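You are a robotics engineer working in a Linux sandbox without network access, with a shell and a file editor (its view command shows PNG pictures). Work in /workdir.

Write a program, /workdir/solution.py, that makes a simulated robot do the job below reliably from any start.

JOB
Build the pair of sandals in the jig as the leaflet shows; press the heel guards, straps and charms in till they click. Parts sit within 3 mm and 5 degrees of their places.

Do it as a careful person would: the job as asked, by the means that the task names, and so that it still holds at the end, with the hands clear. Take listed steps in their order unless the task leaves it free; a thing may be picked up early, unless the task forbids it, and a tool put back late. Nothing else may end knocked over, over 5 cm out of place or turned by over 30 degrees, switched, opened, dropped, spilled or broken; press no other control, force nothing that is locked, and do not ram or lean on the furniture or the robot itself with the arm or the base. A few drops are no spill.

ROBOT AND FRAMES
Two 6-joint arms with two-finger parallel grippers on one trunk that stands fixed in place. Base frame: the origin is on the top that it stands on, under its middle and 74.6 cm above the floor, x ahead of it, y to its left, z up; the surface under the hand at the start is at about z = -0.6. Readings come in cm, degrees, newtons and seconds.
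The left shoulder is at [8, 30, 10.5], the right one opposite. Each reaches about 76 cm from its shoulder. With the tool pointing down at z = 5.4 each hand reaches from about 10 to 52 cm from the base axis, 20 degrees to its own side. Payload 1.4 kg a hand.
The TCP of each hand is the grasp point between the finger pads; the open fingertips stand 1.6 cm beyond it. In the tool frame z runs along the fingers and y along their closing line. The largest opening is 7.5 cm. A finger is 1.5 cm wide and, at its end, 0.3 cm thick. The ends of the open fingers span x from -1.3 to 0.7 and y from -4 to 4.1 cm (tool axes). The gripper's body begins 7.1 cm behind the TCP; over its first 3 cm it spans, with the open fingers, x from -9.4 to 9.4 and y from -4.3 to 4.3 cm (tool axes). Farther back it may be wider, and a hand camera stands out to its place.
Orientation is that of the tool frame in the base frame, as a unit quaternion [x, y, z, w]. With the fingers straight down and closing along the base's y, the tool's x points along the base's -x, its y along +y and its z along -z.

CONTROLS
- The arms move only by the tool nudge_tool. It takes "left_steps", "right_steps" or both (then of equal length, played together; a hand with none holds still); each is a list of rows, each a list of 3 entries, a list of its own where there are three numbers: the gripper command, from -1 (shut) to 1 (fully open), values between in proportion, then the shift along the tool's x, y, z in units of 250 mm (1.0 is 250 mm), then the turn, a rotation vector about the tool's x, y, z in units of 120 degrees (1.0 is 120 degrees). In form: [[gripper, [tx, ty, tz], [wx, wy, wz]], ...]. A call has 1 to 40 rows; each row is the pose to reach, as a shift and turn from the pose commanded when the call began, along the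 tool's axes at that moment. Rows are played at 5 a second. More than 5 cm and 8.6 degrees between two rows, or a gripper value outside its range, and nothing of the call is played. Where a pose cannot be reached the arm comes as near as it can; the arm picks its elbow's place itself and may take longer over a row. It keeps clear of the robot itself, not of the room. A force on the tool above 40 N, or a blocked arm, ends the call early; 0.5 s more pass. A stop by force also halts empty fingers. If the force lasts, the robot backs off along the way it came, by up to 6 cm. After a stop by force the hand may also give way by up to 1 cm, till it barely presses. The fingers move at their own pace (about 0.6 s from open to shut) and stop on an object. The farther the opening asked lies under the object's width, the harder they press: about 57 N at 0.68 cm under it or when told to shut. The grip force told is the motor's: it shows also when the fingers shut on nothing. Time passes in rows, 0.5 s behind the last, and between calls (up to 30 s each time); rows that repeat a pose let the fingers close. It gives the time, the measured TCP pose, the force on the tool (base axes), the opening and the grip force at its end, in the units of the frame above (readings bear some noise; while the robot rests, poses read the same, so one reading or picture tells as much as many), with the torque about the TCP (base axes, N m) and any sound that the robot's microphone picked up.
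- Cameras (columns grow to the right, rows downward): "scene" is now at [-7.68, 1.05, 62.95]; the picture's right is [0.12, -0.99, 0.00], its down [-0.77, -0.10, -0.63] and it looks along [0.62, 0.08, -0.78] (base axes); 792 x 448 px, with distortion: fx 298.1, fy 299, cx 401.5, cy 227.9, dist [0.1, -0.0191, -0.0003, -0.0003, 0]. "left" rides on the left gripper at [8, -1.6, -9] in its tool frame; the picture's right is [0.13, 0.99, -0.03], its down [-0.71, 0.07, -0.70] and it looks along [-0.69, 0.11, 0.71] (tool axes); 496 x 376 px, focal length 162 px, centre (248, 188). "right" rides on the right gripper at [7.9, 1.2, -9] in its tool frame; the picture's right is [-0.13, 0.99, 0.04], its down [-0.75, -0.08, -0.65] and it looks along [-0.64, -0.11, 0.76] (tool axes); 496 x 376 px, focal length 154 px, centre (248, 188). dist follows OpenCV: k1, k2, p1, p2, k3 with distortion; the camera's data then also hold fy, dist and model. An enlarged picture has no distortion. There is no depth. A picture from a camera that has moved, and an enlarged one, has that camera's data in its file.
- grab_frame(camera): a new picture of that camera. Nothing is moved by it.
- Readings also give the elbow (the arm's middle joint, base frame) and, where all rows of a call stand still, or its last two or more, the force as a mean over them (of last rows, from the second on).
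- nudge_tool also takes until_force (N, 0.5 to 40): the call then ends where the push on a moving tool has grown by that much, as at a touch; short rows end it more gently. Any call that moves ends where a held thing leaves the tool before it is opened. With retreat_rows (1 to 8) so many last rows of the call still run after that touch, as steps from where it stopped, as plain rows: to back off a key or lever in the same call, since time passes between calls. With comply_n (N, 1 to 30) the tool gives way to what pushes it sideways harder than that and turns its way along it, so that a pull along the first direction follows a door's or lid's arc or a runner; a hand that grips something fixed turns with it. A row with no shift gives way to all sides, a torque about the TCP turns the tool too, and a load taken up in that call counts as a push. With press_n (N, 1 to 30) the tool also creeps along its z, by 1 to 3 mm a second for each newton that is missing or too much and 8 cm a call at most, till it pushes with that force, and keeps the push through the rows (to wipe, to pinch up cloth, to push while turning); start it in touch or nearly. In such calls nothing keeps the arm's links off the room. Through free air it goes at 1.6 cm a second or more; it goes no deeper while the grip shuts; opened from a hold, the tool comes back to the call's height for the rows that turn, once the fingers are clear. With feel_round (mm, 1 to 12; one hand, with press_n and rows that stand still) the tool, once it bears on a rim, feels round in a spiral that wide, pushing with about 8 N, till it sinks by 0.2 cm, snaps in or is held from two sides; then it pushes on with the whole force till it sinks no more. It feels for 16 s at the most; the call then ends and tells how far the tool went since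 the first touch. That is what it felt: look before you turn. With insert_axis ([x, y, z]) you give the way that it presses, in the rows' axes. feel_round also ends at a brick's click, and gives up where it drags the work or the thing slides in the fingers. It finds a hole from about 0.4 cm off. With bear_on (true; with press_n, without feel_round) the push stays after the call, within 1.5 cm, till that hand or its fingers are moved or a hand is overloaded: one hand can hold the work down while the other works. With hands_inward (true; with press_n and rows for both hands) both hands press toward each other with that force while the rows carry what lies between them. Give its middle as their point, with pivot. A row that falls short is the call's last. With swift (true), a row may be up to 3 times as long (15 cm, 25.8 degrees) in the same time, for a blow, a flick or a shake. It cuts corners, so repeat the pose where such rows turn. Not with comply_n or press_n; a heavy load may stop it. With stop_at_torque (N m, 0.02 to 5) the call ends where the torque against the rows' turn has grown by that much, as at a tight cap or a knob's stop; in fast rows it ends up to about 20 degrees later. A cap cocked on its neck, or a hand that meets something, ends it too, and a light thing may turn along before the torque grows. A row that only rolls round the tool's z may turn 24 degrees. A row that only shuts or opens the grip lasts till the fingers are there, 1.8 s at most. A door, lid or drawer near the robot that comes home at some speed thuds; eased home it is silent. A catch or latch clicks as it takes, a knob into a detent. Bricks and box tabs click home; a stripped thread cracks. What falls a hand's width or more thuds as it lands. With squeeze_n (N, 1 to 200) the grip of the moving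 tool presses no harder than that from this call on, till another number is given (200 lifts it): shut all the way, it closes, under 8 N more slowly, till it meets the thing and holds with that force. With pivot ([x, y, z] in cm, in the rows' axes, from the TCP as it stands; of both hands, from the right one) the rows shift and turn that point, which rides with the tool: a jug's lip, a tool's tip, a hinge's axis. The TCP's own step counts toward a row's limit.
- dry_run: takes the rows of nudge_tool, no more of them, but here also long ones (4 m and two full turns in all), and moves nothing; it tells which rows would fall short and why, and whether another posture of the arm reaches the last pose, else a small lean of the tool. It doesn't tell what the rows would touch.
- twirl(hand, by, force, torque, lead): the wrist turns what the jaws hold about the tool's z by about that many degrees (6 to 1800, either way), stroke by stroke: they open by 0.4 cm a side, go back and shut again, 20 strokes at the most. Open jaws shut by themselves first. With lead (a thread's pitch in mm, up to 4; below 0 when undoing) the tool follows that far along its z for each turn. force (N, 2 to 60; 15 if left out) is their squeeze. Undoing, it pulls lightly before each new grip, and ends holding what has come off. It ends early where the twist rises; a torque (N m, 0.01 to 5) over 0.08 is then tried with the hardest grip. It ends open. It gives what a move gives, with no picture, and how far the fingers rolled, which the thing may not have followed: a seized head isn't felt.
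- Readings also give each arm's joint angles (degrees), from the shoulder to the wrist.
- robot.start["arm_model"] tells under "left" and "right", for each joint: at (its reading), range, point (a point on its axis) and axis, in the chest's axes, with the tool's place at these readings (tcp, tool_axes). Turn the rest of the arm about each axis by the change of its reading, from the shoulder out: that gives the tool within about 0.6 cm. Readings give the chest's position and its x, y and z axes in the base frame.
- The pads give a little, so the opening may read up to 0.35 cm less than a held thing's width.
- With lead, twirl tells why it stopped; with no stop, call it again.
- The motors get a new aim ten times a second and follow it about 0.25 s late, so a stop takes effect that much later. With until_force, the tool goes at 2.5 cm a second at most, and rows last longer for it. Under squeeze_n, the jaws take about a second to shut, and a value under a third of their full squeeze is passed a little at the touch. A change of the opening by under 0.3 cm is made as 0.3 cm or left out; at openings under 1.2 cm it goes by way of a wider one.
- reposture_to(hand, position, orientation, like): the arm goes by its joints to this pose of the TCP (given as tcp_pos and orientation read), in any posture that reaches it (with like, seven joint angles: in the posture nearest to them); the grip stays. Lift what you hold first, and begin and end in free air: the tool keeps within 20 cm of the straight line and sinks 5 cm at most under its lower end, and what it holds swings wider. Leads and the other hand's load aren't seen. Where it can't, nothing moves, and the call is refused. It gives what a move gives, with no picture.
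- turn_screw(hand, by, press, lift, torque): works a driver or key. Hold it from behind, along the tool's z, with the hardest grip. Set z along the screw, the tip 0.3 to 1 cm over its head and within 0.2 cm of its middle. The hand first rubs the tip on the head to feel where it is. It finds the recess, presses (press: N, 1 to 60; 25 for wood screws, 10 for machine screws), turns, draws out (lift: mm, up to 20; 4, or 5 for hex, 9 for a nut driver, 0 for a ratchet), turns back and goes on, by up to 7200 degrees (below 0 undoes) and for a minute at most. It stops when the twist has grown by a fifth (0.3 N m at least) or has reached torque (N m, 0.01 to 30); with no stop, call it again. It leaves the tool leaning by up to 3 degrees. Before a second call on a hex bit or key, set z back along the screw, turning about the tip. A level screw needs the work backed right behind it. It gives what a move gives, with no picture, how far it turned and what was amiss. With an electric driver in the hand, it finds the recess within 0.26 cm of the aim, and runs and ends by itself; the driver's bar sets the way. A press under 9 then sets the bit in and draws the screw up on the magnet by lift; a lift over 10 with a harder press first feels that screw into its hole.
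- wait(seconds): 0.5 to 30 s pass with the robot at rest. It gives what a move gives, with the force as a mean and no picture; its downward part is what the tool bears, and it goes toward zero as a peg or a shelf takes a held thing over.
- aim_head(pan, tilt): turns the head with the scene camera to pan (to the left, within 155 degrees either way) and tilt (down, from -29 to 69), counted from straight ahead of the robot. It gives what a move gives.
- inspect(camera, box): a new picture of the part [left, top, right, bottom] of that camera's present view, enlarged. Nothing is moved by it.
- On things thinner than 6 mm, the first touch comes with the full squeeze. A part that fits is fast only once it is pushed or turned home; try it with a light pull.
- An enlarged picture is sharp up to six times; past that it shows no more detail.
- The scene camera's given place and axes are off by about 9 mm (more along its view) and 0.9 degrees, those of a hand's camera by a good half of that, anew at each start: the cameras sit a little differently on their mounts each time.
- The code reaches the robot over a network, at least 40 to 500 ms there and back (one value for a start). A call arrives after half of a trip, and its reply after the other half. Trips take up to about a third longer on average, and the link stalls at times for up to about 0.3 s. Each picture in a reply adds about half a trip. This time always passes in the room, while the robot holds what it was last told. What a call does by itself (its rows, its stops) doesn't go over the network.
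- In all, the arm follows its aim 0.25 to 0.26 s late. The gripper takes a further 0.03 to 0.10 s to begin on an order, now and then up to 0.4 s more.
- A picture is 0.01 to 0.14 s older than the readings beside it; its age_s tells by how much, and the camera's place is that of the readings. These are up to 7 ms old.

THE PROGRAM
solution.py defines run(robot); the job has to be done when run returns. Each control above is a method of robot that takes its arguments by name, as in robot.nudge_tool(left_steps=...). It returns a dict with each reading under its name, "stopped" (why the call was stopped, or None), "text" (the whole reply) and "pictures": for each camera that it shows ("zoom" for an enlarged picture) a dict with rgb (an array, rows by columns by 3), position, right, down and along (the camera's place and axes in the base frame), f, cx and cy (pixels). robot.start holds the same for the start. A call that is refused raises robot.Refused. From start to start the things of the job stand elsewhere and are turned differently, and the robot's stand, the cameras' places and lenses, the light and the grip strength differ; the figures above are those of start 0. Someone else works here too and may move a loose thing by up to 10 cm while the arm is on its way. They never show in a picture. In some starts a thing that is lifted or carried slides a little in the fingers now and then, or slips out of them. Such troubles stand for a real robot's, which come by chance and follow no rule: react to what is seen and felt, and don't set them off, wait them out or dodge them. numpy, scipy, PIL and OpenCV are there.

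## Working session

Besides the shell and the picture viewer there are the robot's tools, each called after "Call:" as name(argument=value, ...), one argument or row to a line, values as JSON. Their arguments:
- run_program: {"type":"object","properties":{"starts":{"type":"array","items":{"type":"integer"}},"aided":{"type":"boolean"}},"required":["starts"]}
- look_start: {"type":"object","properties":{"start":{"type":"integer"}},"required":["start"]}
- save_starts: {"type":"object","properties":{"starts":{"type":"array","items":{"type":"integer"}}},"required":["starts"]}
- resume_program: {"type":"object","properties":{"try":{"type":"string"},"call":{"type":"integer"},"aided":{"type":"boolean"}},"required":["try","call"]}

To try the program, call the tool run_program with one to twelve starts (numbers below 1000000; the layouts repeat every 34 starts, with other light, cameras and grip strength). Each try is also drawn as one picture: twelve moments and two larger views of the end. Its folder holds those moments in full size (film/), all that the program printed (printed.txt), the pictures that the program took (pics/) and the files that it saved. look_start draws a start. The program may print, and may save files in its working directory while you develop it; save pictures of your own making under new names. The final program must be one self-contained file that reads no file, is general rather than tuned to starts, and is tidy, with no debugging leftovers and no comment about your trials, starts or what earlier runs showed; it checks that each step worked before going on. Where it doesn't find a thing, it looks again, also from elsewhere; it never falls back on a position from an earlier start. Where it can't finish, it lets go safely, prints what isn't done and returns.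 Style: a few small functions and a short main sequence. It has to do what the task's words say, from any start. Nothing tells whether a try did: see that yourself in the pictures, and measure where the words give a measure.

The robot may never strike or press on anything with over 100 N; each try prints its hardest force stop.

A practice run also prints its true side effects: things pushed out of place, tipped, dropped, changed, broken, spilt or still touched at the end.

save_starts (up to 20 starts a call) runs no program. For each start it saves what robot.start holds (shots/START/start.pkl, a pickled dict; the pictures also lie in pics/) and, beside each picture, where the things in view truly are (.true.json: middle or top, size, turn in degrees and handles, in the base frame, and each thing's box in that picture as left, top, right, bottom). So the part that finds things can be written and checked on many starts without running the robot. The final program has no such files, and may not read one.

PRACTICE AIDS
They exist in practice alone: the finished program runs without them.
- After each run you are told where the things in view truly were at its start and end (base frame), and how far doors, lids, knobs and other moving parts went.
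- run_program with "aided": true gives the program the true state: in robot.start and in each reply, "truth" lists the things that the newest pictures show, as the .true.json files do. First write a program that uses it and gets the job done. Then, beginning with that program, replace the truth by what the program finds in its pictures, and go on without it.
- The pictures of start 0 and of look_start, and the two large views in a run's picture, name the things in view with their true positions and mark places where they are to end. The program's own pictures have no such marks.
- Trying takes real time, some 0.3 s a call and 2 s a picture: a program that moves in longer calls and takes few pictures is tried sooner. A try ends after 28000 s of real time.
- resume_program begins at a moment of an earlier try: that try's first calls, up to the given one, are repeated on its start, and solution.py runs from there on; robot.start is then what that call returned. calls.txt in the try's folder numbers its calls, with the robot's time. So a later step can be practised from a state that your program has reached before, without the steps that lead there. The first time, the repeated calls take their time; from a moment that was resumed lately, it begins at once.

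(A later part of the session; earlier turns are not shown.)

```bash
cd /workdir
W=170 ./L 062_start482 "SLANT\|travelled\|refit" | awk '$1>395&&$1<570'; ls runs/062_start482 | head -20; grep -n -i "force" runs/062_start482/calls.txt | grep -i "stop" | cut -c1-200 | head
```

```text
396 rec left footbed .85 [.17 .04 -.15 .79 -.56 .67] tilt 1.42 low -.18 
396 aside left footbed right 8.04 None [39.16 .89] tilt .0 .0 tool .0 .0 pad [-.11 1.45] w 4.9 6.0
400 felt inf 
403 gripped left footbed width 4.48 of 4.9 force 6.4 [-.07 .01 . .01 -. .23]
405 put left footbed None .02 lean .0 grasp off [-.07 -.02 -.06 .26 -.27 -.04]
413 rec left footbed .94 [-.04 .03 -.04 .67 -.13 .53] tilt .69 low -.09 
413 direct left footbed right 3.56 sole [-5. .] tilt .0 .0 tool 24.0 24.0 pad [.68 1.55] w 4.9 6.0
417 felt inf 
421 gripped left footbed width 4.45 of 4.9 force 6.2 [.01 .07 -.01 .13 -.02 -.18]
423 put left footbed left sole .61 lean .0 grasp off [-.11 -.03 .09 .22 -.15 -.18]
433 depth .4 .3 [.06 -.12 -.4 .19 -.19 -.04]
435 TEXT stopped in row 3 (right hand): the force on the tool passed its limit at 275 N (the readings are from after the stop); the commanded pose is now the measured one
435 STOP stopped in row 3 (right hand): the force on the tool passed its limit at 275 N (the readings are from after the stop); the commanded pose is now the measured one
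448 rec left footbed .28 [.88 -.28 -.7 2.19 -.86 175.66] tilt 1.53 low 1.14 
450 rec left footbed .28 [-.59 -1.41 -1.26 -1.02 -1.2 1.65] tilt 1.57 low .53 
450 TROUBLE left footbed the left footbed is not where it was seen
452 look_over [-5. .11 .] []
454 rec right footbed .35 [.31 .87 1.54 -9.9 -1.17 -174.59] tilt 1.21 low 1.22 
456 rec left footbed .57 [.14 -.69 .74 -.15 -4.81 .37] tilt 2.64 low .4 
457 rec orange strap .1 [-2.48 -1.12 4.72 15.57 172.28 9.31] tilt 171.28 low .02 
457 == left sole real 715 cpu 49
461 rec left sole .47 [.09 -.86 -.18 -.8 .26 .84] tilt .84 low .07 
465 rec left sole .66 [-.03 .04 -.68 -.93 4.55 -.21] tilt 4.64 low -.66 
465 misfit left sole .12 -.34 .21 clicked False
465 == left footbed real 723 cpu 51
467 rec right footbed .29 [.36 -.45 .77 -.28 1.92 179.87] tilt 1.23 low 1.26 
469 rec left footbed .41 [.1 -.23 1.25 .63 -1.5 6.44] tilt 1.63 low 1.77 
471 rec left footbed .61 [.02 .13 -.05 .02 2.04 -.] tilt 2.04 low .49 
472 rec orange strap .13 [-1.64 .31 1.51 30.14 -28.98 2.82] tilt 42.06 low .33 
472 direct left footbed left 3.21 sole [-5. .] tilt .0 .0 tool .0 .0 pad [1.75 1.59] w 4.9 6.0
476 rec left footbed .5 [.2 -.41 .41 -1.32 -.29 1.44] tilt 1.35 low .88 
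476 TROUBLE left footbed the left footbed has moved
479 rec left footbed .28 [1.2 -.05 -.08 .99 .47 6.6] tilt 1.1 low .43 
481 rec right footbed .44 [.29 -.21 .82 1.27 -1.48 6.3] tilt 1.95 low 1.27 
483 rec left footbed .6 [-.02 .05 -.02 .12 2.08 .12] tilt 2.09 low .53 
484 rec orange strap .15 [-2.08 .42 1.22 32.41 -26.32 4.63] tilt 42.02 low .1 
484 direct left footbed left 4.37 sole [-5. .] tilt .0 .0 tool 12.0 12.0 pad [2.1 1.29] w 4.9 6.0
488 rec left footbed .43 [.42 .5 -.04 -.02 1.08 178.56] tilt .69 low .52 
488 TROUBLE left footbed the left footbed has moved
491 rec left footbed .3 [1.12 -.14 .01 .43 -.03 6.43] tilt .43 low .6 
493 rec right footbed .43 [.34 -.11 .88 .83 -.56 6.48] tilt 1.0 low 1.41 
495 rec left footbed .61 [.01 -.14 -.01 .2 2.06 -.1] tilt 2.07 low .54 
496 rec orange strap .16 [-2.14 .31 1.12 30.93 -28.41 6.5] tilt 42.22 low -.08 
496 direct left footbed left 6.55 sole [-5. .] tilt .0 .0 tool 24.0 24.0 pad [2.05 .94] w 4.9 5.5
500 felt inf BLIND
503 gripped left footbed width 4.83 of 4.9 force 9.2 [-.06 .04 .01 .03 .02 .]
504 TEXT stopped in row 4 (left hand): the held thing left the tool; the commanded pose is now the measured one
504 STOP stopped in row 4 (left hand): the held thing left the tool; the commanded pose is now the measured one [-24.38 8.7 115.18 29.8 -8.09 -16.21] [-24.15 8.68 114.52 
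506 TROUBLE left footbed stopped in row 4 (left hand): the held thing left the tool; the commanded pose is now the measured one
509 look_over [-14.07 -.11 .] []
511 rec left footbed .5 [-.12 -.27 .73 -2.82 -.38 -.47] tilt .74 low .79 
513 rec right footbed .51 [-.22 -.38 .75 -3.05 -.37 -3.56] tilt .96 low .78 
515 rec left footbed .31 [.8 -.28 .46 -1.36 -.63 3.59] tilt .85 low .51 
515 TROUBLE left footbed the left footbed is not where it was seen
517 look_over [. . .] []
519 rec right footbed .29 [1.12 .89 1.06 -.35 .84 -171.5] tilt .7 low .93 
521 rec left footbed .6 [1.08 1.07 .71 -4.45 1.25 -170.37] tilt 2.07 low .49 
522 rec orange strap .09 [-2.1 -.89 .31 1.32 -4.93 -14.59] tilt 5.18 low .07 
524 rec left footbed .3 [1.16 -.1 -.05 .96 .22 5.6] tilt .99 low .47 
526 rec right footbed .39 [.3 -.28 .95 .63 -.73 7.99] tilt .97 low 1.5 
528 rec left footbed .59 [-.07 -.11 -.04 -.1 2.16 -.29] tilt 2.16 low .48 
529 rec orange strap .09 [-2.79 -.76 4.92 176. -8.62 10.76] tilt 172.27 low -.01 
529 direct left footbed left 7.91 sole [-5. .] tilt .0 .0 tool .0 .0 pad [3.25 1.59] w 4.9 6.0
533 felt inf BLIND
538 gripped left footbed width 4.75 of 4.9 force 10.2 [-.06 .09 .03 .2 .2 .02]
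539 TEXT stopped in row 3 (left hand): the held thing left the tool; the commanded pose is now the measured one
539 STOP stopped in row 3 (left hand): the held thing left the tool; the commanded pose is now the measured one [-19.69 33.07 83.77 60.19 -.01 -13.01] [-19.52 32.57 82.09
541 TROUBLE left footbed stopped in row 3 (left hand): the held thing left the tool; the commanded pose is now the measured one
541 put left footbed None .01 lean .0 grasp off [. . . . . .]
549 rec left footbed -.03 [1.64 .17 -.51 -.08 .18 -168.92] tilt .13 low -.53 
551 rec left footbed -.04 [.81 -1.14 -.55 .35 -.06 -180.] tilt .23 low -.56 
553 rec left footbed .07 [-.41 -1.32 2.07 1.8 .16 13.12] tilt 1.8 low 1.82 
553 TROUBLE left footbed the left footbed is not where it was seen
555 look_over [-38.31 .13 .] ['left footbed']
557 look_over [. . .] []
559 rec right footbed .67 [1.05 -.03 .78 -.76 -.58 4.96] tilt 2.65 low .51 
561 rec right footbed .8 [-.03 .06 -.19 1.19 -1.35 .17] tilt 1.97 low -.23 
563 rec left footbed .18 [1.59 -.47 -.12 -.17 .09 .41] tilt .2 low .66 
563 TROUBLE left footbed the left footbed is not where it was seen
565 look_over [-37.55 -20.36 .48] ['left footbed']
568 look_over [42.44 -21.25 .41] ['left footbed']
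calls.txt
ck0129.pkl
ck0145.pkl
ck0167.pkl
ck0186.pkl
ck0209.pkl
ck0237.pkl
ck0257.pkl
ck0285.pkl
ck0314.pkl
ck0336.pkl
ck0342.pkl
ck0368.pkl
ck0394.pkl
ck0411.pkl
ck0441.pkl
ck0457.pkl
ck0465.pkl
ck0476.pkl
ck0488.pkl
```

```bash
cd /workdir; cat src/9_*.py
```

```text
# ------------------------------------------------------------------ looking

def detail_support(mesh, detail, T, view, blockers):
    """How well the view shows the edges that the mask picks out."""
    picked = copy.copy(mesh)
    picked.weight = mesh.weight * detail
    return support(picked, T, view, blockers, max(1, .06 * view.focal[0] / norm(T[:3, 3] - view.T[:3, 3])))


def right_way_round(strap, mesh, T, view, blockers, trust):
    """A strap's ends differ only by its tabs: the pose, turned round if these match better so by over the trust."""
    _, y, z = strap.mesh.points.T
    tabs = (z < 1.2) * ((abs(mesh.along[:, 1]) < .5) | (y > 1.7))
    kept, turned = (detail_support(mesh, tabs, way, view, blockers) for way in T @ folds(2))
    return T @ turn('z', 180 * (turned > kept + trust))


def is_empty_pocket(bench, part, T, view, blockers):
    """The jig's pockets look like soles, but have no wells."""
    filled = any(other.kind == 'footbed' and other.host is part and other.carried for other in bench.parts)
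    wells = (abs(part.mesh.points - (0, 0, -.8)) < (1.9, 7, .7)).all(1)
    in_doubt = part.kind == 'sole' and not filled and bench.jig.distance_to([T[:3, 3]]) < 0
    return in_doubt and detail_support(part.mesh, wells, T, view, blockers) < -4


def refit(bench, arm, thing, spread, guesses=None, axes=np.eye(3), mesh=None):
    """Takes a picture and fits a thing whose pose is nearly known: the pose and the share of edges that match."""
    guesses, mesh = np.array(guesses or [thing.T]), mesh or thing.mesh
    middles, blockers = move(guesses, mesh.middle), bench.blockers(arm, thing)
    view = arm.view(middles.mean(0), mesh.size + 1.5 + np.ptp(middles[:, 2]))
    per_cm = view.focal[0] / norm(middles[0] - view.T[:3, 3])
    scales = np.geomspace(max(3, per_cm * spread[0] / 3), max(1, per_cm * .035), 4)[[0, 1, 2, 3, 3]]
    fits = [fit(mesh, guess, [view], spread, blockers, scales, axes) for guess in guesses]
    while len(fits) < 8 and max(share for _, share in fits) < .55:
        start = nudged(guesses[0], np.kron(np.eye(2), axes) @ RANDOM.normal(0, spread))
        fits.append(fit(mesh, guesses[0], [view], spread, blockers, scales, axes, start))
    T, share = max(fits, key=lambda found: found[1])
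    if len(guesses) == 1:  # a small thing's size tells little of its distance
        sight = unit(move(T, mesh.middle) - view.T[:3, 3])
        off, way = np.array([move(T, mesh.middle) - middles[0], sight]) @ axes / spread[:3]
        T = pose(-sight * (off @ way) / (way @ way + (mesh.size / .3) ** 2)) @ T
        if thing.kind == 'strap' and not thing.placed and share > .55:
            T = right_way_round(thing, mesh, T, view, blockers, .7)
    log('  refit', thing.name, share, gap(guesses[0], T)); snap(view, thing, T, blockers, None if mesh is thing.mesh else (arm.grasp, min(1, (arm.width + .03) / arm.span)))  # DEV
    return T, share


def locate(bench, arm, host):
    """Where this hand's camera sees a thing that should stand still."""
    fits = [refit(bench, arm, host, (.15, .15, .12, .6, .6, 1))]
    if fits[0][1] < .5:
        fits.append(refit(bench, arm, host, (.45, .45, .25, 1, 1, 1.5)))
    T, share = max(fits, key=lambda found: found[1])
    displaced = share > .55 and (abs(gap(host.T, T)) > (.7, .7, .55, 5, 5, 5)).any()
    if host.host and (share < .33 or displaced):
        for part in bench.parts:
            part.placed &= part.kind != 'sole' or part not in (host, host.host)
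        raise Trouble('the %s has left its place' % host.name)
    return T if share > .42 else host.T


def nearest_seat(part):
    return part.look_alike(part.seats[0], part.T)


def misfit(part):
    """How far a part is from its seat: sideways, upward at its worst corner, and turned about the vertical."""
    seat, hull = nearest_seat(part), part.mesh.hull
    off = gap(seat @ pose(part.mesh.middle), part.T @ pose(part.mesh.middle))
    return norm(off[:2]), (move(part.T, hull) - move(seat, hull))[:, 2].max(), abs(off[5]) * (len(part.symmetry) < 20)


def in_its_host(part):
    toppled = part.kind == 'charm' and tilt(part.T) > 35
    return part.host is not None and part.host.placed and misfit(part)[0] < 1.5 and misfit(part)[1] > -1 and not toppled


def find_in_seat(bench, arm, part):
    """Looks whether a part stands in its seat, at whatever depth."""
    seen = locate(bench, arm, part.host) @ inv(part.host.T)
    guesses = [lift(height) @ seen @ nearest_seat(part) for height in np.arange(0, part.entry + .4, .25)]
    T, share = refit(bench, arm, part, (.15, .15, .2, 5, 5, 6), guesses)
    found = share > .5 and move(T, part.mesh.middle)[2] > move(guesses[0], part.mesh.middle)[2] - .45
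    if found:
        part.T, part.seen_closely = inv(seen) @ T, True
    return found


def possible_poses(part, slanting):
    """Sets of poses that a part may have at its supposed place, at rest or leaning, each with how unlikely it is."""
    if part.outlines:
        turns = turn('z', heading(part.T) + np.array([-4, -2, 0, 2, 4, 176, 178, 180, 182, 184]))
        tips = list(itertools.product((-8, 0, 8), (-20, 0, 20), [0])) if slanting else [(0, 0, 0)]
        slants = pose(R=spin(np.array(tips, float)))
        return [(pose(part.middle) @ (turns[:, None] @ slants).reshape(-1, 4, 4) @ pose(-part.mesh.middle), 0)]
    if slanting:
        turns = Rotation.from_quat(RANDOM.normal(size=(4 * (40 + 160 // len(part.symmetry)), 4))).as_matrix()
        return [(poses, 0) for poses in np.split(pose(part.middle) @ pose(R=turns) @ pose(-part.mesh.middle), 4)]
    others = [(part.poses_at(part.middle, 12, [rest]), .1 * np.exp(-steadiness(part.mesh, rest) / 4))
              for rest in part.rests]
    return [(part.T[None], 0), *others]


def recognise(bench, arm, part):
    """Searches a close picture for a part that may lie any way round near its supposed place."""
    doubtful = part.kind == 'charm' or part.kind == 'sole' and not part.confirmed
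    if not doubtful and in_its_host(part) and find_in_seat(bench, arm, part):
        return True
    reach, enough = 1.2 if part.outlines else 2, .49 if 'cloud' in part.name else .56
    view, fingers = arm.view(part.middle, part.mesh.size + 2 * reach), move(arm.tool, finger_triangles(arm.width))
    twins = [other for other in bench.loose() if other.kind == part.kind and part.outlines] or [part]
    heights, options = bench.heights(part), []
    for slanting in (False, True):
        spread = (1, 1, .3, 1, 1, 10) if part.outlines and not slanting else (1, 1, 1, 8, 8, 15)
        for one, (poses, doubt) in itertools.product(twins, possible_poses(part, slanting)):
            score, T, share = best_pose(one, poses, view, reach, spread, 2 + 3 // len(part.rests), fingers)
            score *= not is_empty_pocket(bench, one, T, view, fingers)
            adrift = abs(hover(one, T, heights)) * (not in_its_host(part))
            worth = score - doubt - .08 * slanting - np.interp(adrift, (.25, .9), (0, .15))
            options.append((worth, max(score, min(share - .08, score + .15)) - .05 * slanting, T, one))
        _, score, T, found = max(options, key=lambda option: option[0])
        log(' recognise', part.name, '->', found.name, score, gap(part.T, T), 'tilt', tilt(T), 'low', move(T, part.mesh.hull)[:, 2].min(), 'SLANT' * slanting); snap(view, found, T)  # DEV
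        if not .2 < score < enough + .1 * (part.carried and bench.jig.distance_to(part.outline) < 0):
            break
    if score > enough:
        if part.kind == 'strap':
            T = min(T @ folds(2), key=lambda way: norm(gap(way, part.T)))
            T = right_way_round(part, part.mesh, T, view, fingers, .15 * part.confirmed)
        T, part.T = found.look_alike(T, part.T), found.T
        bench.confirm(found, T)
    return score > enough and found is part


def examine(bench, part):
    """Looks at a part, and at what lies close to it, with a hand's camera."""
    if part.T is None:
        bench.find(part)
    for _ in range(3):
        for _, sight, q, arm in bench.viewpoints(part.middle, part.mesh.size, part.sights[-2:])[:1]:
            part.sights.append(sight)
            with contextlib.suppress(Trouble):
                bench.go(arm, q, WIDEST)
                if recognise(bench, arm, part):
                    return [recognise(bench, arm, other)
                            for other in bench.neighbours(part, 3) if not other.seen_closely]
    part.lose()
    raise Trouble('the %s is not where it was seen' % part.name)


# ------------------------------------------------------------------ taking and placing

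def check_hold(bench, arm):
    """Measures how the part sits in the hand, where it may have turned or slid."""
    part = arm.load
    part.T = arm.tool @ inv(arm.grasp)
    mesh = part.mesh if part.kind == 'charm' else part.mesh.squashed(arm.grasp, min(1, (arm.width + .03) / arm.span))
    T, share = refit(bench, arm, part, (.15, .06, .15, 2, 4, 4), None, arm.tool[:3, :3], mesh)
    if share < .6:
        pinch = arm.tool @ lift(TIP - .5)
        swung = pinch @ turn('y', np.arange(-30, 31, 15)) @ inv(pinch) @ part.T
        guesses = [T @ turn('z', angle) for T in swung
                   for angle in (range(-45, 46, 15) if part.kind == 'charm' else [0])]
        wider = refit(bench, arm, part, (.4, .1, .4, 6, 10, 10), guesses, arm.tool[:3, :3], mesh)
        T, share = wider if wider[1] > share + (.18 if part.kind == 'charm' else .06) else (T, share)
    if share < .46 or arm.width < .4 * arm.span:
        raise Trouble('the %s does not sit in the hand as it should' % part.name)
    supposed, part.T, arm.grasp = part.T, T, inv(T) @ arm.tool
    if norm(gap(supposed, T)) > 120:
        raise Trouble('the %s is the wrong way round in the hand' % part.name)


def feel_beside(bench, arm, part, T):
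    """Touches the surface beside a part, if the fingers get there from the pose: how much higher it is than thought."""
    room, level = bench.room(part), move(part.T, part.mesh.hull)[:, 2].min()
    points = move(T, np.vstack([finger_points(arm.width), BODY]))
    lowest = points[points[:, 2].argmin()]
    flat = room.headroom(room.wide, points) > lowest[2] - level - .05
    flat &= Room.chart.lookup(room.fine, lowest) > level - .1
    return arm.touch_down(T, level) - level if flat and lowest[2] < level + 1.2 else np.inf


def approach(bench, arm, part, T, opening):
    """Brings the hand over the pose and looks at the part once more: its pose and the share of edges that match."""
    above = lift(HANDLING[part.kind].rise) @ T
    bench.go(arm, arm.joints(above), opening)
    arm.glide(above, 4)
    return refit(bench, arm, part, (.25, .25, .15, 2, 2, 5))


def still_there(bench, arm, part):
    """After a doubtful look: the part's pose, if it lies about as it did."""
    supposed = part.T
    if recognise(bench, arm, part) and (abs(gap(supposed, part.T)) < (1, 1, .5, 12, 12, 12)).all():
        return part.T
    part.seen_closely = False
    raise Trouble('the %s has moved' % part.name)


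def close_in(bench, part, plan):
    """Brings the open fingers round the part, feeling for the height of a small one. Returns the part's pose."""
    arm = plan.arm
    T, share = approach(bench, arm, part, part.T @ plan.grasp, plan.opening)
    # If the part is hidden from here, or has kept lying in the hand's shadow, the last good look has to do
    blind = len(part.failed_holds) > 2 or bench.room(part).cover((arm.tool @ arm.mount)[:3, 3], part.middle) > 1
    if share < .58 or norm(gap(part.T, T)) > 120:
        T = part.T if blind and share < .58 else still_there(bench, arm, part)
    arm.glide(lift(HANDLING[part.kind].rise - .6) @ T @ plan.grasp, 3)
    higher = feel_beside(bench, arm, part, T @ plan.grasp) if part.mesh.size < 5 and not in_its_host(part) else np.inf
    log('  felt', higher, 'BLIND' * int(blind))  # DEV
    if abs(higher) < .55:
        T = lift(part.middle[2] + higher - move(T, part.mesh.middle)[2]) @ T
        seen, share = refit(bench, arm, part, (.3, .3, .04, 2, 2, 5), [T])
        if share > .48:
            T = seen
        elif not blind:
            part.seen_closely = False
            raise Trouble('the %s has moved' % part.name)
    if arm.settle(T @ plan.grasp, .1 if part.kind == 'charm' else .13) > .5:
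        arm.rise(2)
        part.seen_closely = False
        raise Trouble('the fingers do not get down to the %s' % part.name)
    return T


def seize(bench, part, plan):
    """Closes the fingers on a part. Returns the tool's pose."""
    arm, handling = plan.arm, HANDLING[part.kind]
    part.failed_holds.append((arm.side, plan.grasp))
    part.T = T = close_in(bench, part, plan)
    tool = arm.tool
    if part.kind == 'guard':  # held tighter, it springs from the fingers or is too narrow for its slot
        arm.grip(plan.width + .25)
        arm.grip(plan.width - (.14 if plan.place.is_seat else .45 if in_its_host(part) else .3))
    else:
        arm.pinch(handling.squeeze)
    log(' gripped', part.name, 'width', arm.width, 'of', plan.width, 'force', arm.reply[arm.side + '_gripper_force'], gap(tool, arm.tool))  # DEV
    arm.load, arm.handled, arm.grasp, arm.span = part, part, inv(T) @ tool, plan.width
    part.seen_closely, part.carried, part.sights = False, True, []
    arm.grasp = arm.grasp @ pose((0, (inv(arm.grasp) @ plan.grasp)[1, 3], 0))
    if not (.5 if part.kind == 'strap' else .8) * plan.width - .35 < arm.width < plan.width + .3:
        let_go(arm, plan.opening, handling.rise)
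        raise Trouble('the fingers missed the %s' % part.name)
    return tool


def take(bench, part, plan):
    start, part.presses = seize(bench, part, plan), 0
    plan.arm.glide(lift(HANDLING[part.kind].rise) @ start, 2)
    if in_its_host(part) and part.host is not bench.jig:
        leave_behind(bench, plan.arm, part.host, start)
    check_hold(bench, plan.arm)


def leave_behind(bench, arm, host, start):
    """Makes sure that a part has come out of its host; if the host has come along, puts both back."""
    try:
        locate(bench, arm, host)
    except Trouble:
        arm.glide(start, 4, .3)
        let_go(arm, arm.span + 1, 3)
        raise


def let_go(arm, opening, rise):
    """Opens the fingers and rises. Fingers that wedge in a recess are eased out, or they would lift the sandal."""
    if arm.load:
        arm.load.T = arm.tool @ inv(arm.grasp)
    arm.load = None
    arm.grip(opening)
    for _ in range(4):
        if arm.width < arm.opening - .35:
            log('  wedged', arm.width, arm.opening)  # DEV
            arm.grip(arm.width - .3)
            arm.rise(.35)
            arm.grip(opening)
    arm.rise(rise)


def press(arm, T, point, force):
    """Presses down harder and harder till the part clicks, and eases off without pulling at it."""
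    part, reached = arm.handled, 0
    with contextlib.suppress(Trouble):  # the jolt of a click may stop the arm
        for level in np.linspace(0, force, int(force // 7) + 2)[1:]:
            if not part.clicked and gap(T, arm.tool)[2] > -1 - reached / 20:
< truncated lines 287-306 >
        for reach in (.12, .22, 0):
            depth = (move(rim, corners) - move(arm.tool, corners))[:, 2].mean()
            log('  depth', depth, deepest, gap(rim, arm.tool))  # DEV
            if part.clicked or depth > enough or depth > deepest - .15 and not (reach and part.kind == 'charm'):
                return target
            if reach:
                arm.stir(lift(-depth) @ rim, move(rim, corners).mean(0), reach,
                         32 * reach / part.mesh.size * (part.kind != 'charm'), force)
    raise Trouble('the %s does not go into the %s' % (part.name, host.name))


def best_lean(bench, arm, seat):
    """How far the hand can tip the held heel guard back over its slot, and whether it can hold it there at all."""
    leans = np.array([14., 10, 7, 3, 0])
    costs = workable(arm, tipped_back(arm.load, seat, 0, 0, leans), present_hold(arm), -leans[:, None],
                     bench.room(), .6)[:, 0]
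    return leans[np.minimum(costs, 99 + leans).argmin()], np.isfinite(costs).any()


def hook_in(bench, arm, host, seat):
    """Sets a heel guard's back behind the footbed and rights it, so that it finds its slot. Returns the seat's pose."""
    part, target = arm.load, host.T @ seat
    for other in bench.parts:  # the footbed may shift meanwhile, and will be checked again
        other.placed &= other.kind != 'footbed' or other.host is not host
    for tried in range(3):
        lean, possible = best_lean(bench, arm, target)
        if tried and not possible:
            break
        arm.glide(tipped_back(part, target, -.3, .6, lean) @ arm.grasp, 6)
        check_hold(bench, arm)
        target = locate(bench, arm, host) @ seat
        aim = lift((0, .2, -.2)[part.misses % 3]) @ target
        foot = part.mesh.hull[move(target, part.mesh.hull)[:, 2] < move(target, part.mesh.middle)[2]]
        arm.settle(tipped_back(part, aim, -.3, .3, lean) @ arm.grasp, .09, move(inv(arm.grasp), foot))
        for stage in (aim, .15, .08, lean), (target, .13, -.45, lean), (target, .03, -.6, 0):
            arm.glide(tipped_back(part, *stage) @ arm.grasp, 6, .3)
        check_hold(bench, arm)
        depth = part.entry - (move(part.T, foot) - move(target, foot))[:, 2].max()
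        log('  depth', depth, gap(target, part.T))  # DEV
        if depth > .2 and norm(gap(target, part.T)[3:]) < 12:
            return target
        part.misses += 1
        arm.rise(1)
    raise Trouble('the %s does not go into the %s' % (part.name, host.name))


def put(bench, plan):
    """Carries the held part to its place, as squarely as the hand can hold it there, and lets go of it."""
    arm, part, (host, T, *_) = plan.arm, plan.arm.load, plan.place
    handling, leans = HANDLING[part.kind], np.arange(-12., 13, 2)
    poses = leaning(T, arm.grasp[:3, 1], leans)
    costs = workable(arm, lift(plan.place.short + .15) @ poses, present_hold(arm), abs(leans)[:, None], bench.room(),
                     handling.rise - .5)[:, 0]
    lean = leans[np.minimum(costs, 99 + abs(leans)).argmin()] * (len(part.rests) > 1)
    log(' put', part.name, host and host.name, costs.min(), 'lean', lean, 'grasp off', gap(np.eye(4), inv(plan.grasp) @ arm.grasp))  # DEV
    entry = 0 if host is None else part.entry
    target = leaning(T, arm.grasp[:3, 1], lean)
    bench.go(arm, arm.joints(lift(min(handling.rise, entry + 1.5)) @ target @ arm.grasp))
    if host is None:
        with contextlib.suppress(Trouble):
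            check_hold(bench, arm)
        arm.glide(lift(-.1 - move(target, part.mesh.hull)[:, 2].min()) @ target @ arm.grasp, 8, .4)
    else:
        seat = inv(host.T) @ target
        if part.kind == 'guard':
            target = hook_in(bench, arm, host, seat)
        else:
            target = enter(bench, arm, host, seat, plan.place.is_seat)
        goal = lift(max(0, handling.short - .2)) @ target @ arm.grasp
        arm.glide(goal, 3, .3)
        if plan.place.is_seat and not handling.short:
            force = handling.force if tilt(goal) > 155 and part.kind == 'charm' else 6
            press(arm, goal, move(target, (*part.mesh.middle[:2], 0)), force)
    narrow = host is not None and part.kind == 'cushion'  # opened wider, the fingers wedge in the sole's recess
    let_go(arm, arm.span + .3 if narrow else max(plan.opening, arm.width + .6), handling.rise)
    part.T = T
    return arm


def press_on_top(bench, part):
    """Presses a part home with the fingertips, which first work it toward its seat."""
    y, opening, ways = {'guard': (-1.45, 3.5, [0]), 'strap': (.6, 0, [0, 90])}.get(part.kind, (0, 0, [0, 90]))
    top = move(part.T, (0, y, 0))
    top[2] = move(part.T, part.mesh.hull)[:, 2].max() - .5 * (part.kind == 'sole')
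    grasps = make_grasps([((0, 0, 0), way, opening, way / 90) for way in ways], np.arange(-35., 36, 5),
                         [(.07, 0, 0)], (0,))
    grasps = grasps._replace(cost=grasps.cost + 30 * (1 + grasps.pose[:, 2, 2]))
    above, room = lift(.6) @ pose([top]), bench.room()
    costs = [workable(arm, above, grasps, grasps.cost[None] + (arm is not bench.active), room, 1)[0]
             for arm in bench.arms]
    if not np.isfinite(costs).any():
        raise Trouble('no hand gets at the %s' % part.name)
    which, k = np.unravel_index(np.argmin(costs), np.shape(costs))
    tips = move(grasps.pose[k], finger_points(opening))
    arm, T = bench.arms[which], pose(top - tips[tips[:, 2] < tips[:, 2].min() + .06].mean(0)) @ grasps.pose[k]
    bench.go(arm, arm.joints(lift(1.5) @ T), opening)
    arm.handled = part
    arm.settle(lift(.4) @ T, .12)
    arm.glide(lift(-.1) @ T, 2, .2)
    T = pose((*gap(part.T, nearest_seat(part))[:2], -.1)) @ T
    if HANDLING[part.kind].force < 10:
        arm.stir(lift(-.2) @ T, top, .2, 2)
    press(arm, T, top, HANDLING[part.kind].force)
    arm.rise(2)


def press_in_hand(bench, part):
    """Takes hold of a charm that stands loose in its hole, sets it straight and presses it home."""
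    seat, handling = nearest_seat(part), HANDLING[part.kind]
    for plan in moves(bench.arms, part, [Place(part.host, seat, is_seat=True)], bench.room(part))[:1]:
        seize(bench, part, plan)
        check_hold(bench, plan.arm)
        goal = pose(gap(seat, part.T)[:3]) @ seat @ plan.arm.grasp
        plan.arm.glide(goal, 6, .3)
        plan.arm.stir(goal, part.middle, .22, 0)
        press(plan.arm, goal, part.middle, handling.force)
        let_go(plan.arm, plan.opening, handling.rise)


# ------------------------------------------------------------------ the job

def carry(bench, part, plan):
    log(' direct' if plan.place.is_seat else ' aside', part.name, plan.arm.side, plan.cost, plan.place.host and plan.place.host.kind, plan.place.T[:2, 3], 'tilt', tilt(part.T), tilt(plan.place.T), 'tool', 180 - tilt(part.T @ plan.grasp), 180 - tilt(plan.place.T @ plan.grasp), 'pad', move(inv(plan.grasp), part.mesh.centre_of_mass)[::2], 'w', plan.width, plan.opening)  # DEV
    take(bench, part, plan)
    arm, part.failed_holds = put(bench, plan), []
    arm.least_gap = arm.other.least_gap = LEAST_GAP
    if plan.place.is_seat and find_in_seat(bench, arm, part) or part.clicked:
        make_fast(bench, part)


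def slide(bench, part):
    """Slides a part a little way with the shut fingers, if that can be done."""
    if not part.seen_closely:
        examine(bench, part)
    plan = best_slide(bench, part)
    if plan:
        arm, T, step, gain = plan
        log(' shove', part.name, arm.side, part.middle, step, 180 - tilt(T), 'side', T[2, 1], 'axis', abs(unit(step) @ part.T[:3, 2]))  # DEV
        start, share = approach(bench, arm, part, T, 0)
        start = start if share > .58 else part.T
        T = pose((move(start, part.mesh.middle) - part.middle) * (1, 1, 0)) @ T
        level = move(T, SHUT_TIPS)[:, 2].min() - .35
        arm.settle(T, .2)
        T = lift(np.clip(arm.touch_down(T, level) - level, -.3, .3) - .2) @ T
        log('  slide felt', move(arm.tool, finger_points(0))[:, 2].min() - level, 'tip', move(arm.tool, SHUT_TIPS)[:, 2].min() - level)  # DEV
        arm.glide(T, 2)
        arm.glide(pose(step) @ T, 2, .3)
        arm.glide(pose(step - .5 * unit(step) + (0, 0, .2)) @ T, 2)
        arm.rise(HANDLING[part.kind].rise + 1)
        arm.grip(next((width for width in (WIDEST, 5, 2.5) if self_gap(arm, arm.q, width) > 1), 0))
        part.seen_closely, part.failed_holds = False, []
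        for share in (1, .2, .6):  # it may have slipped past the fingers on the way
            part.T = pose(share * gain) @ start
            if recognise(bench, arm, part):
                break
        return True


def lay_down(bench, part, holds=None):
    """Carries a part to a free place elsewhere on the table, if that can be done."""
    if not part.seen_closely:
        examine(bench, part)
    room = bench.room(part)
    places = [place for place in table_places(part, bench.arms, room) if norm(place.T[:3, 3] - part.middle) > 10]
    for plan in moves(bench.arms, part, places, room, holds)[:1]:
        carry(bench, part, plan)
        return True


def fetch(bench, part):
    """Lays a part down by a makeshift hold, unless it has kept slipping from the fingers where it lies."""
    return len(part.failed_holds) < 3 and any(lay_down(bench, part, holds) for holds in makeshift_grasps(part))


def set_aside(bench, part):
    """Moves a part to where there is more room; if no hand gets at it, a neighbour goes first."""
    near, further = ([other for other in bench.neighbours(part, reach) if part.made_way.count(other) < 2]
                     for reach in (2, 13))
    for way, parts in [(lay_down, [part, *near]), (fetch, [part]), (slide, [part]),
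                       (lay_down, further), (fetch, further), (slide, further)]:
        for one in parts:
            if way(bench, (bench.lying_on(one) or [one])[0]):
                return part.made_way.append(one)
    part.failed_holds, part.made_way, part.seen_closely = [], [], False
    for arm in bench.arms:
        arm.least_gap = max(arm.least_gap - .3, -1.3)
    raise Trouble('no hand gets at the %s' % part.name)


def near_seat(part):
    """Whether a part lies so well in its seat that pressing will bring it home."""
    aside, high, turned = misfit(part)
    limit = part.entry + {'guard': -.1, 'strap': -.1, 'charm': -.2}.get(part.kind, .4)
    jammed = part.presses > (5 if part.kind == 'guard' else 2) and (high > .28 or HANDLING[part.kind].force > 10)
    upside_down = part.turned_over and tilt(part.T) > 90
    return aside < .5 and -.6 < high < limit and turned < 12 and not jammed and not upside_down


def turn_over(part):
    """A heel guard's ends look alike, but only one of them clicks: notes that it stands on the wrong one."""
    log(' turn_over')  # DEV
    part.T = part.look_alike(part.T, part.T @ part.symmetry[int(tilt(part.T) < 90)])
    part.turned_over, part.presses = True, 0


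def make_fast(bench, part):
    """Presses on a part that lies in its seat, till it is home."""
    for pressed in range(3):
        aside, high, turned = misfit(part)
        log(' misfit', part.name, aside, high, turned, 'clicked', part.clicked)  # DEV
        if part.clicked or (HANDLING[part.kind].force < 10 and aside < .25 and high < .28 and turned < 4.5):
            part.T, part.placed = nearest_seat(part), True
            return
        if not near_seat(part):
            break
        if part.kind == 'guard' and (pressed and high < .5 or part.presses > 4):
            return turn_over(part)
        part.presses += 1
        (press_in_hand if part.kind == 'charm' else press_on_top)(bench, part)
        examine(bench, part)
    raise Trouble('the %s is not in its seat' % part.name)


def advance(bench, part):
    """Takes the next step that brings the part to its seat."""
    examine(bench, part)
    if part.clicked or near_seat(part):
        return make_fast(bench, part)
    for other in bench.in_the_way(part):
        return set_aside(bench, other)
    plan = next_move(bench, part)
    return carry(bench, part, plan) if plan else set_aside(bench, part)


def free_hand(bench, arm):
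    """Lays down what a hand still holds, on a free place if it can, or notes that it is lost."""
    part, room = arm.load, bench.room()
    part.T = arm.tool @ inv(arm.grasp)
    if arm.width < .1 or arm.reply[arm.side + '_gripper_force'] < .25:
        arm.load = None
        return part.lose()
    if part.clicked:
        return let_go(arm, arm.width + .8, 2.5)
    for plan in moves([arm], part, table_places(part, [arm], room), room)[:2]:
        with contextlib.suppress(Trouble):
            return put(bench, plan) if arm.load else None
    points = np.vstack([move(inv(arm.grasp), part.mesh.points), BODY, finger_points(arm.width)])
    with contextlib.suppress(Trouble):
        arm.glide(lift(-max(room.headroom(room.fine, move(arm.tool, points)), 0)) @ arm.tool, 3)
    let_go(arm, arm.width + .8, 2.5)


def next_step(bench, parts):
    """What to do next, and to which part. All must be accounted for, since a stray one may lie in another's way."""
    for part in parts:
        if part.T is None or part.kind == 'charm' and not part.confirmed:
            return examine, part
    part = next(part for part in parts if not part.placed)
    for other in [] if in_its_host(part) else bench.in_the_way(part):
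        return set_aside, other
    return advance, part


def attempt(bench, step, part):
    """Takes a step, and tidies up after a mishap. Returns what went wrong, if anything did."""
    try:
        step(bench, part)
    except MISHAPS as trouble:
        log('TROUBLE', part.name, trouble if isinstance(trouble, Trouble) else 'CRASH ' + __import__('traceback').format_exc())  # DEV
        if bench.active.load:
            with contextlib.suppress(*MISHAPS):
                free_hand(bench, bench.active)
        return trouble


def build(bench):
    """Fits all parts. Gives up when one of them has taken many tries while the work has got no further."""
    tries, trouble, furthest = Counter(), None, 0
    while not all(part.placed for part in bench.parts):
        step, part = next_step(bench, bench.parts)
        furthest = max(furthest, sum(other.placed for other in bench.parts))
        tries[part, furthest] += 1 + 2 * (part.T is None)
        if tries[part, furthest] > 45:
            raise Trouble(trouble or 'the %s does not go into its place' % part.name)
        trouble = attempt(bench, step, part)


def run(robot):
    bench = None
    try:
        bench = Bench(robot)
        bench.prepare()
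        build(bench)
    except (robot.Refused, *MISHAPS) as why:
        left = ', '.join(part.name for part in bench.parts if not part.placed) if bench else 'all parts'
        print('Stopped: %s. Not fitted: %s.' % (why, left))
    if bench:
        with contextlib.suppress(robot.Refused, *MISHAPS):
            for arm in bench.arms:
                if arm.load:
                    free_hand(bench, arm)
        bench.raise_arms()
```

```bash
cd /workdir; sed -n 284,308p src/9_*.py; cat src/4_*.py
```

```text
    with contextlib.suppress(Trouble):  # the jolt of a click may stop the arm
        for level in np.linspace(0, force, int(force // 7) + 2)[1:]:
            if not part.clicked and gap(T, arm.tool)[2] > -1 - reached / 20:
                arm.push(T, point, np.r_[np.linspace(reached, level, 4)[1:], level, level])
                reached = level
                log('  push', level, arm.reply[arm.side + '_contact_force'], gap(T, arm.tool))  # DEV
        easing = np.r_[np.linspace(reached, 0, int(reached // 4) + 2)[1:], 0, 0]
        arm.push(arm.tool if part.clicked else T, point, easing)


def enter(bench, arm, host, seat, for_good):
    """Lowers the held part into the opening of its host, stirring if it catches. Returns the seat's pose."""
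    part, target = arm.load, host.T @ seat
    force, enough = 3 if for_good else 1.2, .35 if for_good and part.kind == 'charm' else .25
    for _ in range(4):
        arm.glide(lift(part.entry + .55) @ target @ arm.grasp, 6)
        check_hold(bench, arm)
        target = locate(bench, arm, host) @ seat
        rim = lift(part.entry) @ target @ arm.grasp
        corners = move(inv(arm.grasp), part.mesh.hull[move(target, part.mesh.hull)[:, 2].argsort()[:40]])
        deepest = move(rim, finger_points(arm.width))[:, 2].min() - move(rim, corners)[:, 2].min()
        arm.settle(lift(.25) @ rim, .09, corners)
        arm.glide(lift(-.5) @ rim, 6, .2)
        for reach in (.12, .22, 0):
            depth = (move(rim, corners) - move(arm.tool, corners))[:, 2].mean()


# ------------------------------------------------------------------ the arms

LINKS = [('z', (0, 0, 0)), ('y', (2, 0, 0)), ('y', (0, 0, 26.4)), ('y', (-6, 0, 24.5)), ('x', (0, 0, 7.4)),
         ('z', (0, 0, 0))]
TOOL = pose((4.4, 0, 16.63))
LIMITS = np.array([(-145, 145), (-88, 118), (24, 175), (-88, 88), (-88, 88), (-118, 118)])
FRICTION = np.array([.25, .7, -.55, .55, .55, .4])  # how far each joint trails its command, signed for dithering
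STIFFNESS = np.array([2.44, 2.44, 2.44, .305, .305, .305])  # N cm per square degree
WIDEST, TIP = 7.5, 1.6
LEAST_GAP = .2  # how near a hand is planned to come to where the robot would stop it, to keep clear of itself
# A finger's cross-sections: z, back and front x, inner and outer y
FINGER = np.array([(TIP, -.5, .65, .005, .2), (-1.1, -3, .65, .08, .68), (-3, -5, .65, .2, 1.5),
                   (-5.1, -9.5, .65, .28, 2.55)])


def chain(q):
    """Frames of the six joints and of the tool, in the arm's own frame."""
    frames = [np.eye(4)]
    for j, (axis, offset) in enumerate(LINKS):
        frames.append(frames[-1] @ pose(offset) @ turn(axis, q[..., j]))
    return np.stack(frames[1:] + [frames[-1] @ TOOL], -3)


def forward(q):
    return chain(q)[..., -1, :, :]


def inverse(T):
    """Joint angles for tool poses in the arm's own frame; NaN where out of reach."""
    wrist = (T @ inv(TOOL))[..., :3, 3]
    q1 = np.arctan2(wrist[..., 1], wrist[..., 0])
    R = turn('z', -np.degrees(q1)) @ T
    pitch = (np.arctan2(R[..., 0, 2], R[..., 2, 2]) + np.pi / 4) % (2 * np.pi) - np.pi / 4
    x, z = norm(wrist[..., :2], axis=-1) - 2 - 7.4 * np.sin(pitch), wrist[..., 2] - 7.4 * np.cos(pitch)
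    upper, fore = 26.4, np.hypot(6, 24.5)
    cos = (x * x + z * z - upper ** 2 - fore ** 2) / (2 * upper * fore)
    bend = np.arccos(np.where(abs(cos) < 1, cos, np.nan))
    q2 = np.arctan2(x, z) - np.arctan2(fore * np.sin(bend), upper + fore * np.cos(bend))
    q3 = bend + np.arctan2(6, 24.5)
    q5, q6 = -np.arcsin(np.clip(R[..., 1, 2], -1, 1)), np.arctan2(R[..., 1, 0], R[..., 1, 1])
    return np.degrees(np.stack([q1, q2, q3, pitch - q2 - q3, q5, q6], -1))


def leeway(q):
    """Degrees to the nearest joint limit; those of a nearly straight elbow add little reach and count less."""
    return np.nan_to_num(np.minimum((q - LIMITS[:, 0]) / (1, 1, 3, 1, 1, 1), LIMITS[:, 1] - q).min(-1), nan=-99)


def jacobian(q):
    """How the tool shifts and turns with each joint."""
    places = forward(q + np.r_[np.zeros((1, 6)), .01 * np.eye(6)])
    return gap(places[0], places[1:]).T / .01


def gravity_loads(q):
    """Rough moments of the arm's weight about its joints."""
    frames = chain(q)
    places = frames[..., :6, :3, 3]
    axes = np.stack([frames[..., j, :3, 'xyz'.index(a)] for j, (a, _) in enumerate(LINKS)], -2)
    masses = np.array([0, .6, 1.1, .75, .65, .8])
    centres = np.concatenate([places[..., :5, :], move(frames[..., 5, :, :], [(0, 0, 8.8)])], -2)
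    borne = np.triu(np.ones((6, 6))) * masses
    levers = borne @ centres - borne.sum(1, keepdims=True) * places
    return (np.cross(levers, (0, 0, -.1)) * axes).sum(-1)


def finger_rings(width, side):
    return [np.array([(x, side * (y + width / 2), z)
                      for x, y in ((back, inner), (front, inner), (front, outer), (back, outer))])
            for z, back, front, inner, outer in FINGER]


def finger_triangles(width):
    return np.vstack([loft(*finger_rings(width, side)) for side in (-1, 1)])


def finger_points(width):
    """Points on both fingers, for one opening or many."""
    points = []
    for z in TIP - np.array([0, .25, .5, .8, 1.2, 1.8, 2.7, 3.6, 4.6, 5.7, 6.8]):
        back, front, inner, outer = (np.interp(-z, -FINGER[:, 0], column) for column in FINGER.T[1:])
        points += itertools.product(np.linspace(back, front, 5), (-outer, -inner, inner, outer), [z])
    return points + np.sign(points) * (0, .5, 0) * np.asarray(width)[..., None, None]


SHUT_TIPS, FINGER_ROOTS = finger_points(0)[:20], finger_points(0)[:, 2] < -2.5


class Arm:
    """One arm: what its motors read (`read`), where its joints truly are (`q`), and its moves."""

    # Calibration terms: base pose, camera mount, joint offsets, and the joints' sag and play under load
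    USUAL = np.array([[0] * 6, [0] * 6, [0] * 6, [.02, .04, .02, .2, .22, .2], [.14, .33, .15, .1, .11, .14]])
    SPREAD = np.array([[1.5, 1.5, 1.5, 1, 1.5, 2], [.45, .45, .8, .5, .5, .5], [1e-3, 1, 1.5, 2, 2, 2],
                       [.01, .02, .06, .15, .15, .1], [.05, .12, .05, .08, .05, .05]])

    def __init__(self, robot, side, stand):
        self.robot, self.side, self.stand, self.other = robot, side, stand, None
        self.mounting = pose((6, 30 if side == 'left' else -30, 10.5))
        self.picture = robot.start['pictures'][side]
        self.given_base = stand @ self.mounting
        self.given_mount = inv(self.tool_reading(robot.start)) @ inv(self.mounting) @ camera_pose(self.picture)
        self.sightings, self.touches, self.bias = [], [], np.zeros(6)
        self.opening, self.white = WIDEST, np.full(3, 150.)
        self.load = self.grasp = self.span = self.handled = None
        self.barred, self.least_gap = [], LEAST_GAP
        self.use(self.USUAL)
        self.take_readings(robot.start)
        self.synchronise()
        self.home = self.q

    def use(self, terms):
        self.terms, self.base = terms, nudged(self.given_base, terms[0])
        self.mount = self.given_mount @ nudged(np.eye(4), terms[1])

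    def errors(self, read, drive=0.):
        loads = gravity_loads(read) - np.degrees(STIFFNESS) / 100 * drive
        return self.terms[2] + self.terms[3] * loads + self.terms[4] * np.tanh(loads / (.27, .2, .35, .08, .14, .18))

    def tool_reading(self, reply):
        R = Rotation.from_quat(reply[self.side + '_orientation']).as_matrix()
        return inv(self.mounting) @ pose(reply[self.side + '_tcp_pos'], R)

    def take_readings(self, reply):
        """Blends the joint readings with the tool's finer position reading."""
        a, sign = reply[self.side + '_joint angles'], -1 if self.side == 'left' else 1
        read = np.array([sign * a[0], a[1], a[3], a[4], sign * (a[5] - 90), sign * a[6]])
        slopes, miss = jacobian(read), gap(forward(read), self.tool_reading(reply))
        trust = slopes.T / np.array([.015, .015, .015, .08, .08, .08]) ** 2
        self.read = read + np.linalg.solve(np.eye(6) / .04 ** 2 + trust @ slopes, trust @ miss)
        self.reply, self.width = reply, reply[self.side + '_grip_width']

    def synchronise(self):
        """Commands the present pose outright, so that the next rows start from a known command."""
        self.command = self.read
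        for back in (0, .5, 2):
            target = self.read.clip(LIMITS[:, 0] + back, LIMITS[:, 1] - back) - (0, 0, back, 0, 0, 0)
            T = self.mounting @ forward(target)
            try:
                self.take_readings(self.robot.reposture_to(
                    hand=self.side, position=T[:3, 3].tolist(), like=self.reply[self.side + '_joint angles'],
                    orientation=Rotation.from_matrix(T[:3, :3]).as_quat().tolist()))
            except self.robot.Refused:
                continue
            self.command = target
            return

    @property
    def q(self):
        return self.read + self.errors(self.read, self.command - self.read)

    @property
    def tool(self):
        return self.place(self.q)

    def place(self, q):
        return self.base @ forward(q)

    def joints(self, T):
        return inverse(inv(self.base) @ T)

    def leeway(self, q):
        return leeway(q - self.terms[2])

    def calibrate(self):
        """Fits the arm's errors to all sightings and touches of the jig."""
        read, drive, seen = (np.array(column) for column in zip(*self.sightings))

        def misses(x):
            self.use(x.reshape(5, 6) * self.SPREAD + self.USUAL)
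            placed = self.place(read + self.errors(read, drive)) @ self.mount @ seen
            felt = [move(self.place(at + self.errors(at, push)), finger_points(0))[:, 2].min() - JIG_TOP
                    for at, push in self.touches]
            return np.r_[(gap(np.eye(4), placed) / [.05, .05, .05, .12, .12, .12]).ravel(), np.array(felt) / .015, x]
        best = least_squares(misses, ((self.terms - self.USUAL) / self.SPREAD).ravel(), loss='soft_l1',
                             f_scale=2.5, max_nfev=20)
        misses(best.x)
        return best.fun[:6 * len(read)].reshape(-1, 6)  # DEV

    def rows(self, commands):
        steps = inv(forward(self.command)) @ forward(commands)
        return {self.side + '_steps': [[self.opening / 3.75 - 1, (s[:3, 3] / 25).tolist(), (w / 120).tolist()]
                                       for s, w in zip(steps, angles(steps))]}

    def play(self, commands, **options):
        for first in range(0, len(commands), 24):
            part = np.array(commands[first:first + 24])
            try:
                self.take_readings(self.robot.nudge_tool(**self.rows(part), **options))
            except self.robot.Refused as refusal:
                self.synchronise()
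                raise Trouble(refusal)
            self.command = part[-1]
            for sound in re.findall('snap|click|pop', self.reply['text']) if self.handled else []:
                self.handled.clicked = sound != 'pop'
            if self.reply['stopped'] or 'short' in self.reply['text']:
                why = self.reply['stopped'] or 'the arm fell short'
                log('STOP', self.reply['stopped'], self.reply['text'][:0], self.read, part[-1])  # DEV
                if not self.reply['stopped']:
                    self.barred.append(self.command + self.errors(self.command))
                for arm in self, self.other:  # a stop resets the commands of both
                    arm.take_readings(self.reply)
                    arm.synchronise()
                if 'squeeze_n' not in options:
                    raise Trouble(why)

    def commands(self, path):
        return path - self.errors(path - self.terms[2]) + self.bias

    def shake(self, path, strengths, extra=0., **options):
        """Follows the tool poses while all joints shake, by so many times their friction, and then stands still."""
        q = self.joints(path)
        if self.leeway(q).min() < 0:
            raise Trouble('the %s arm cannot reach there' % self.side)
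        commands = self.commands(q) + extra
        shakes = np.outer(strengths * (-1) ** np.arange(len(path)), FRICTION)
        self.play(np.vstack([commands + shakes, commands[-1:]]), **options)

    def glide(self, goal, settle=0, stride=.8, extra=0.):
        """Moves the tool straight to the goal; a fading shake of `settle` rows more takes out the joints' friction."""
        start = self.tool
        step = gap(start, goal)
        count = int(max(norm(step[:3]), norm(step[3:]) / 3) / stride) + 2
        shares = np.r_[np.linspace(0, 1, count + 1)[1:], np.ones(settle)]
        path = np.array([nudged(start, share * step) for share in shares])
        self.shake(path, np.r_[np.full(count, 2.5), np.linspace(2.8, 1, settle)], extra)

    def settle(self, goal, tolerance, points=((0, 0, TIP),)):
        """Glides to the goal till these points of the tool miss it by less than the tolerance. Returns the miss."""
        for tried in range(4):
            if tried == 2 and (abs(self.joints(goal) - self.q) > .4 + abs(FRICTION)).any():
                self.synchronise()
            self.glide(goal, 10)
            self.bias = (self.bias + .25 * (self.joints(goal) - self.q).clip(-.4, .4)).clip(-.35, .35)
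            miss = norm((move(self.tool, points) - move(goal, points)) * (1, 1, .6), axis=1).max()
            log('  settle', miss, gap(goal, self.tool))  # DEV
            if miss < tolerance:
                break
        return miss

    def rise(self, height):
        """Goes straight up, as far as the arm can."""
        goals = pose(np.outer(np.linspace(height, .2, 8), (0, 0, 1))) @ self.tool
        self.glide(goals[np.argmax(self.leeway(self.joints(goals)) > 1)], 1, .5)

    def give(self, T, point):
        """How far the joints give for each newton with which a point that rides with the tool presses down."""
        force, lever = -self.base[2, :3], self.base[:3, :3].T @ (point - T[:3, 3])
        return jacobian(self.joints(T)).T @ np.r_[force, np.radians(np.cross(lever, force))] / STIFFNESS

    def stir(self, T, point, reach, twist, force=3):
        """Presses lightly with the point while the tool circles round the pose and turns to and fro."""
        phase = np.linspace(0, 1, 22)
        size, way = abs(np.sin(np.pi * phase)) ** .5, np.exp(4j * np.pi * phase)
        steps = np.c_[reach * way.real, reach * way.imag, np.zeros((22, 3)), twist * np.sin(6 * np.pi * phase)]
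        path = np.array([nudged(T, step) for step in steps * size[:, None]])
        self.shake(path, np.full(22, 2.8), force * self.give(T, point))

    def push(self, T, point, forces):
        """Presses straight down with the point, with these forces one after the other."""
        self.shake(np.array([T] * len(forces)), np.full(len(forces), 2.), np.outer(forces, self.give(T, point)))

    def touch_down(self, T, level):
        """Lowers the fingers from the pose till they touch a surface near this level. Returns the surface's height."""
        T = lift(level - .2 - move(T, finger_points(self.width))[:, 2].min()) @ T
        self.glide(T, 2, .4)
        self.push(T, move(T, (0, 0, TIP)), np.array([1, 2, 3, 3, 3, 3]))
        return move(self.tool, finger_points(self.width))[:, 2].min()

    def grip(self, opening, squeeze=200):
        self.opening = np.clip(opening, 0, WIDEST)
        self.play([self.command] * 3, squeeze_n=squeeze)

    def pinch(self, squeeze):
        """Shuts the fingers with this force, till a soft thing gives way no more."""
        for _ in range(4):
            before = self.width
            self.grip(0, squeeze)
            if squeeze > 8 or before - self.width < .06:
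                break

    def view(self, point, size):
        """An enlarged picture of the ball of this size around the point."""
        camera = self.tool @ self.mount
        reply = self.robot.inspect(camera=self.side, box=zoom_box(View(self.picture, camera), point, size, 31))
        LAST[:] = reply, self  # DEV
        return View(reply['pictures']['zoom'], camera, self.white)
```

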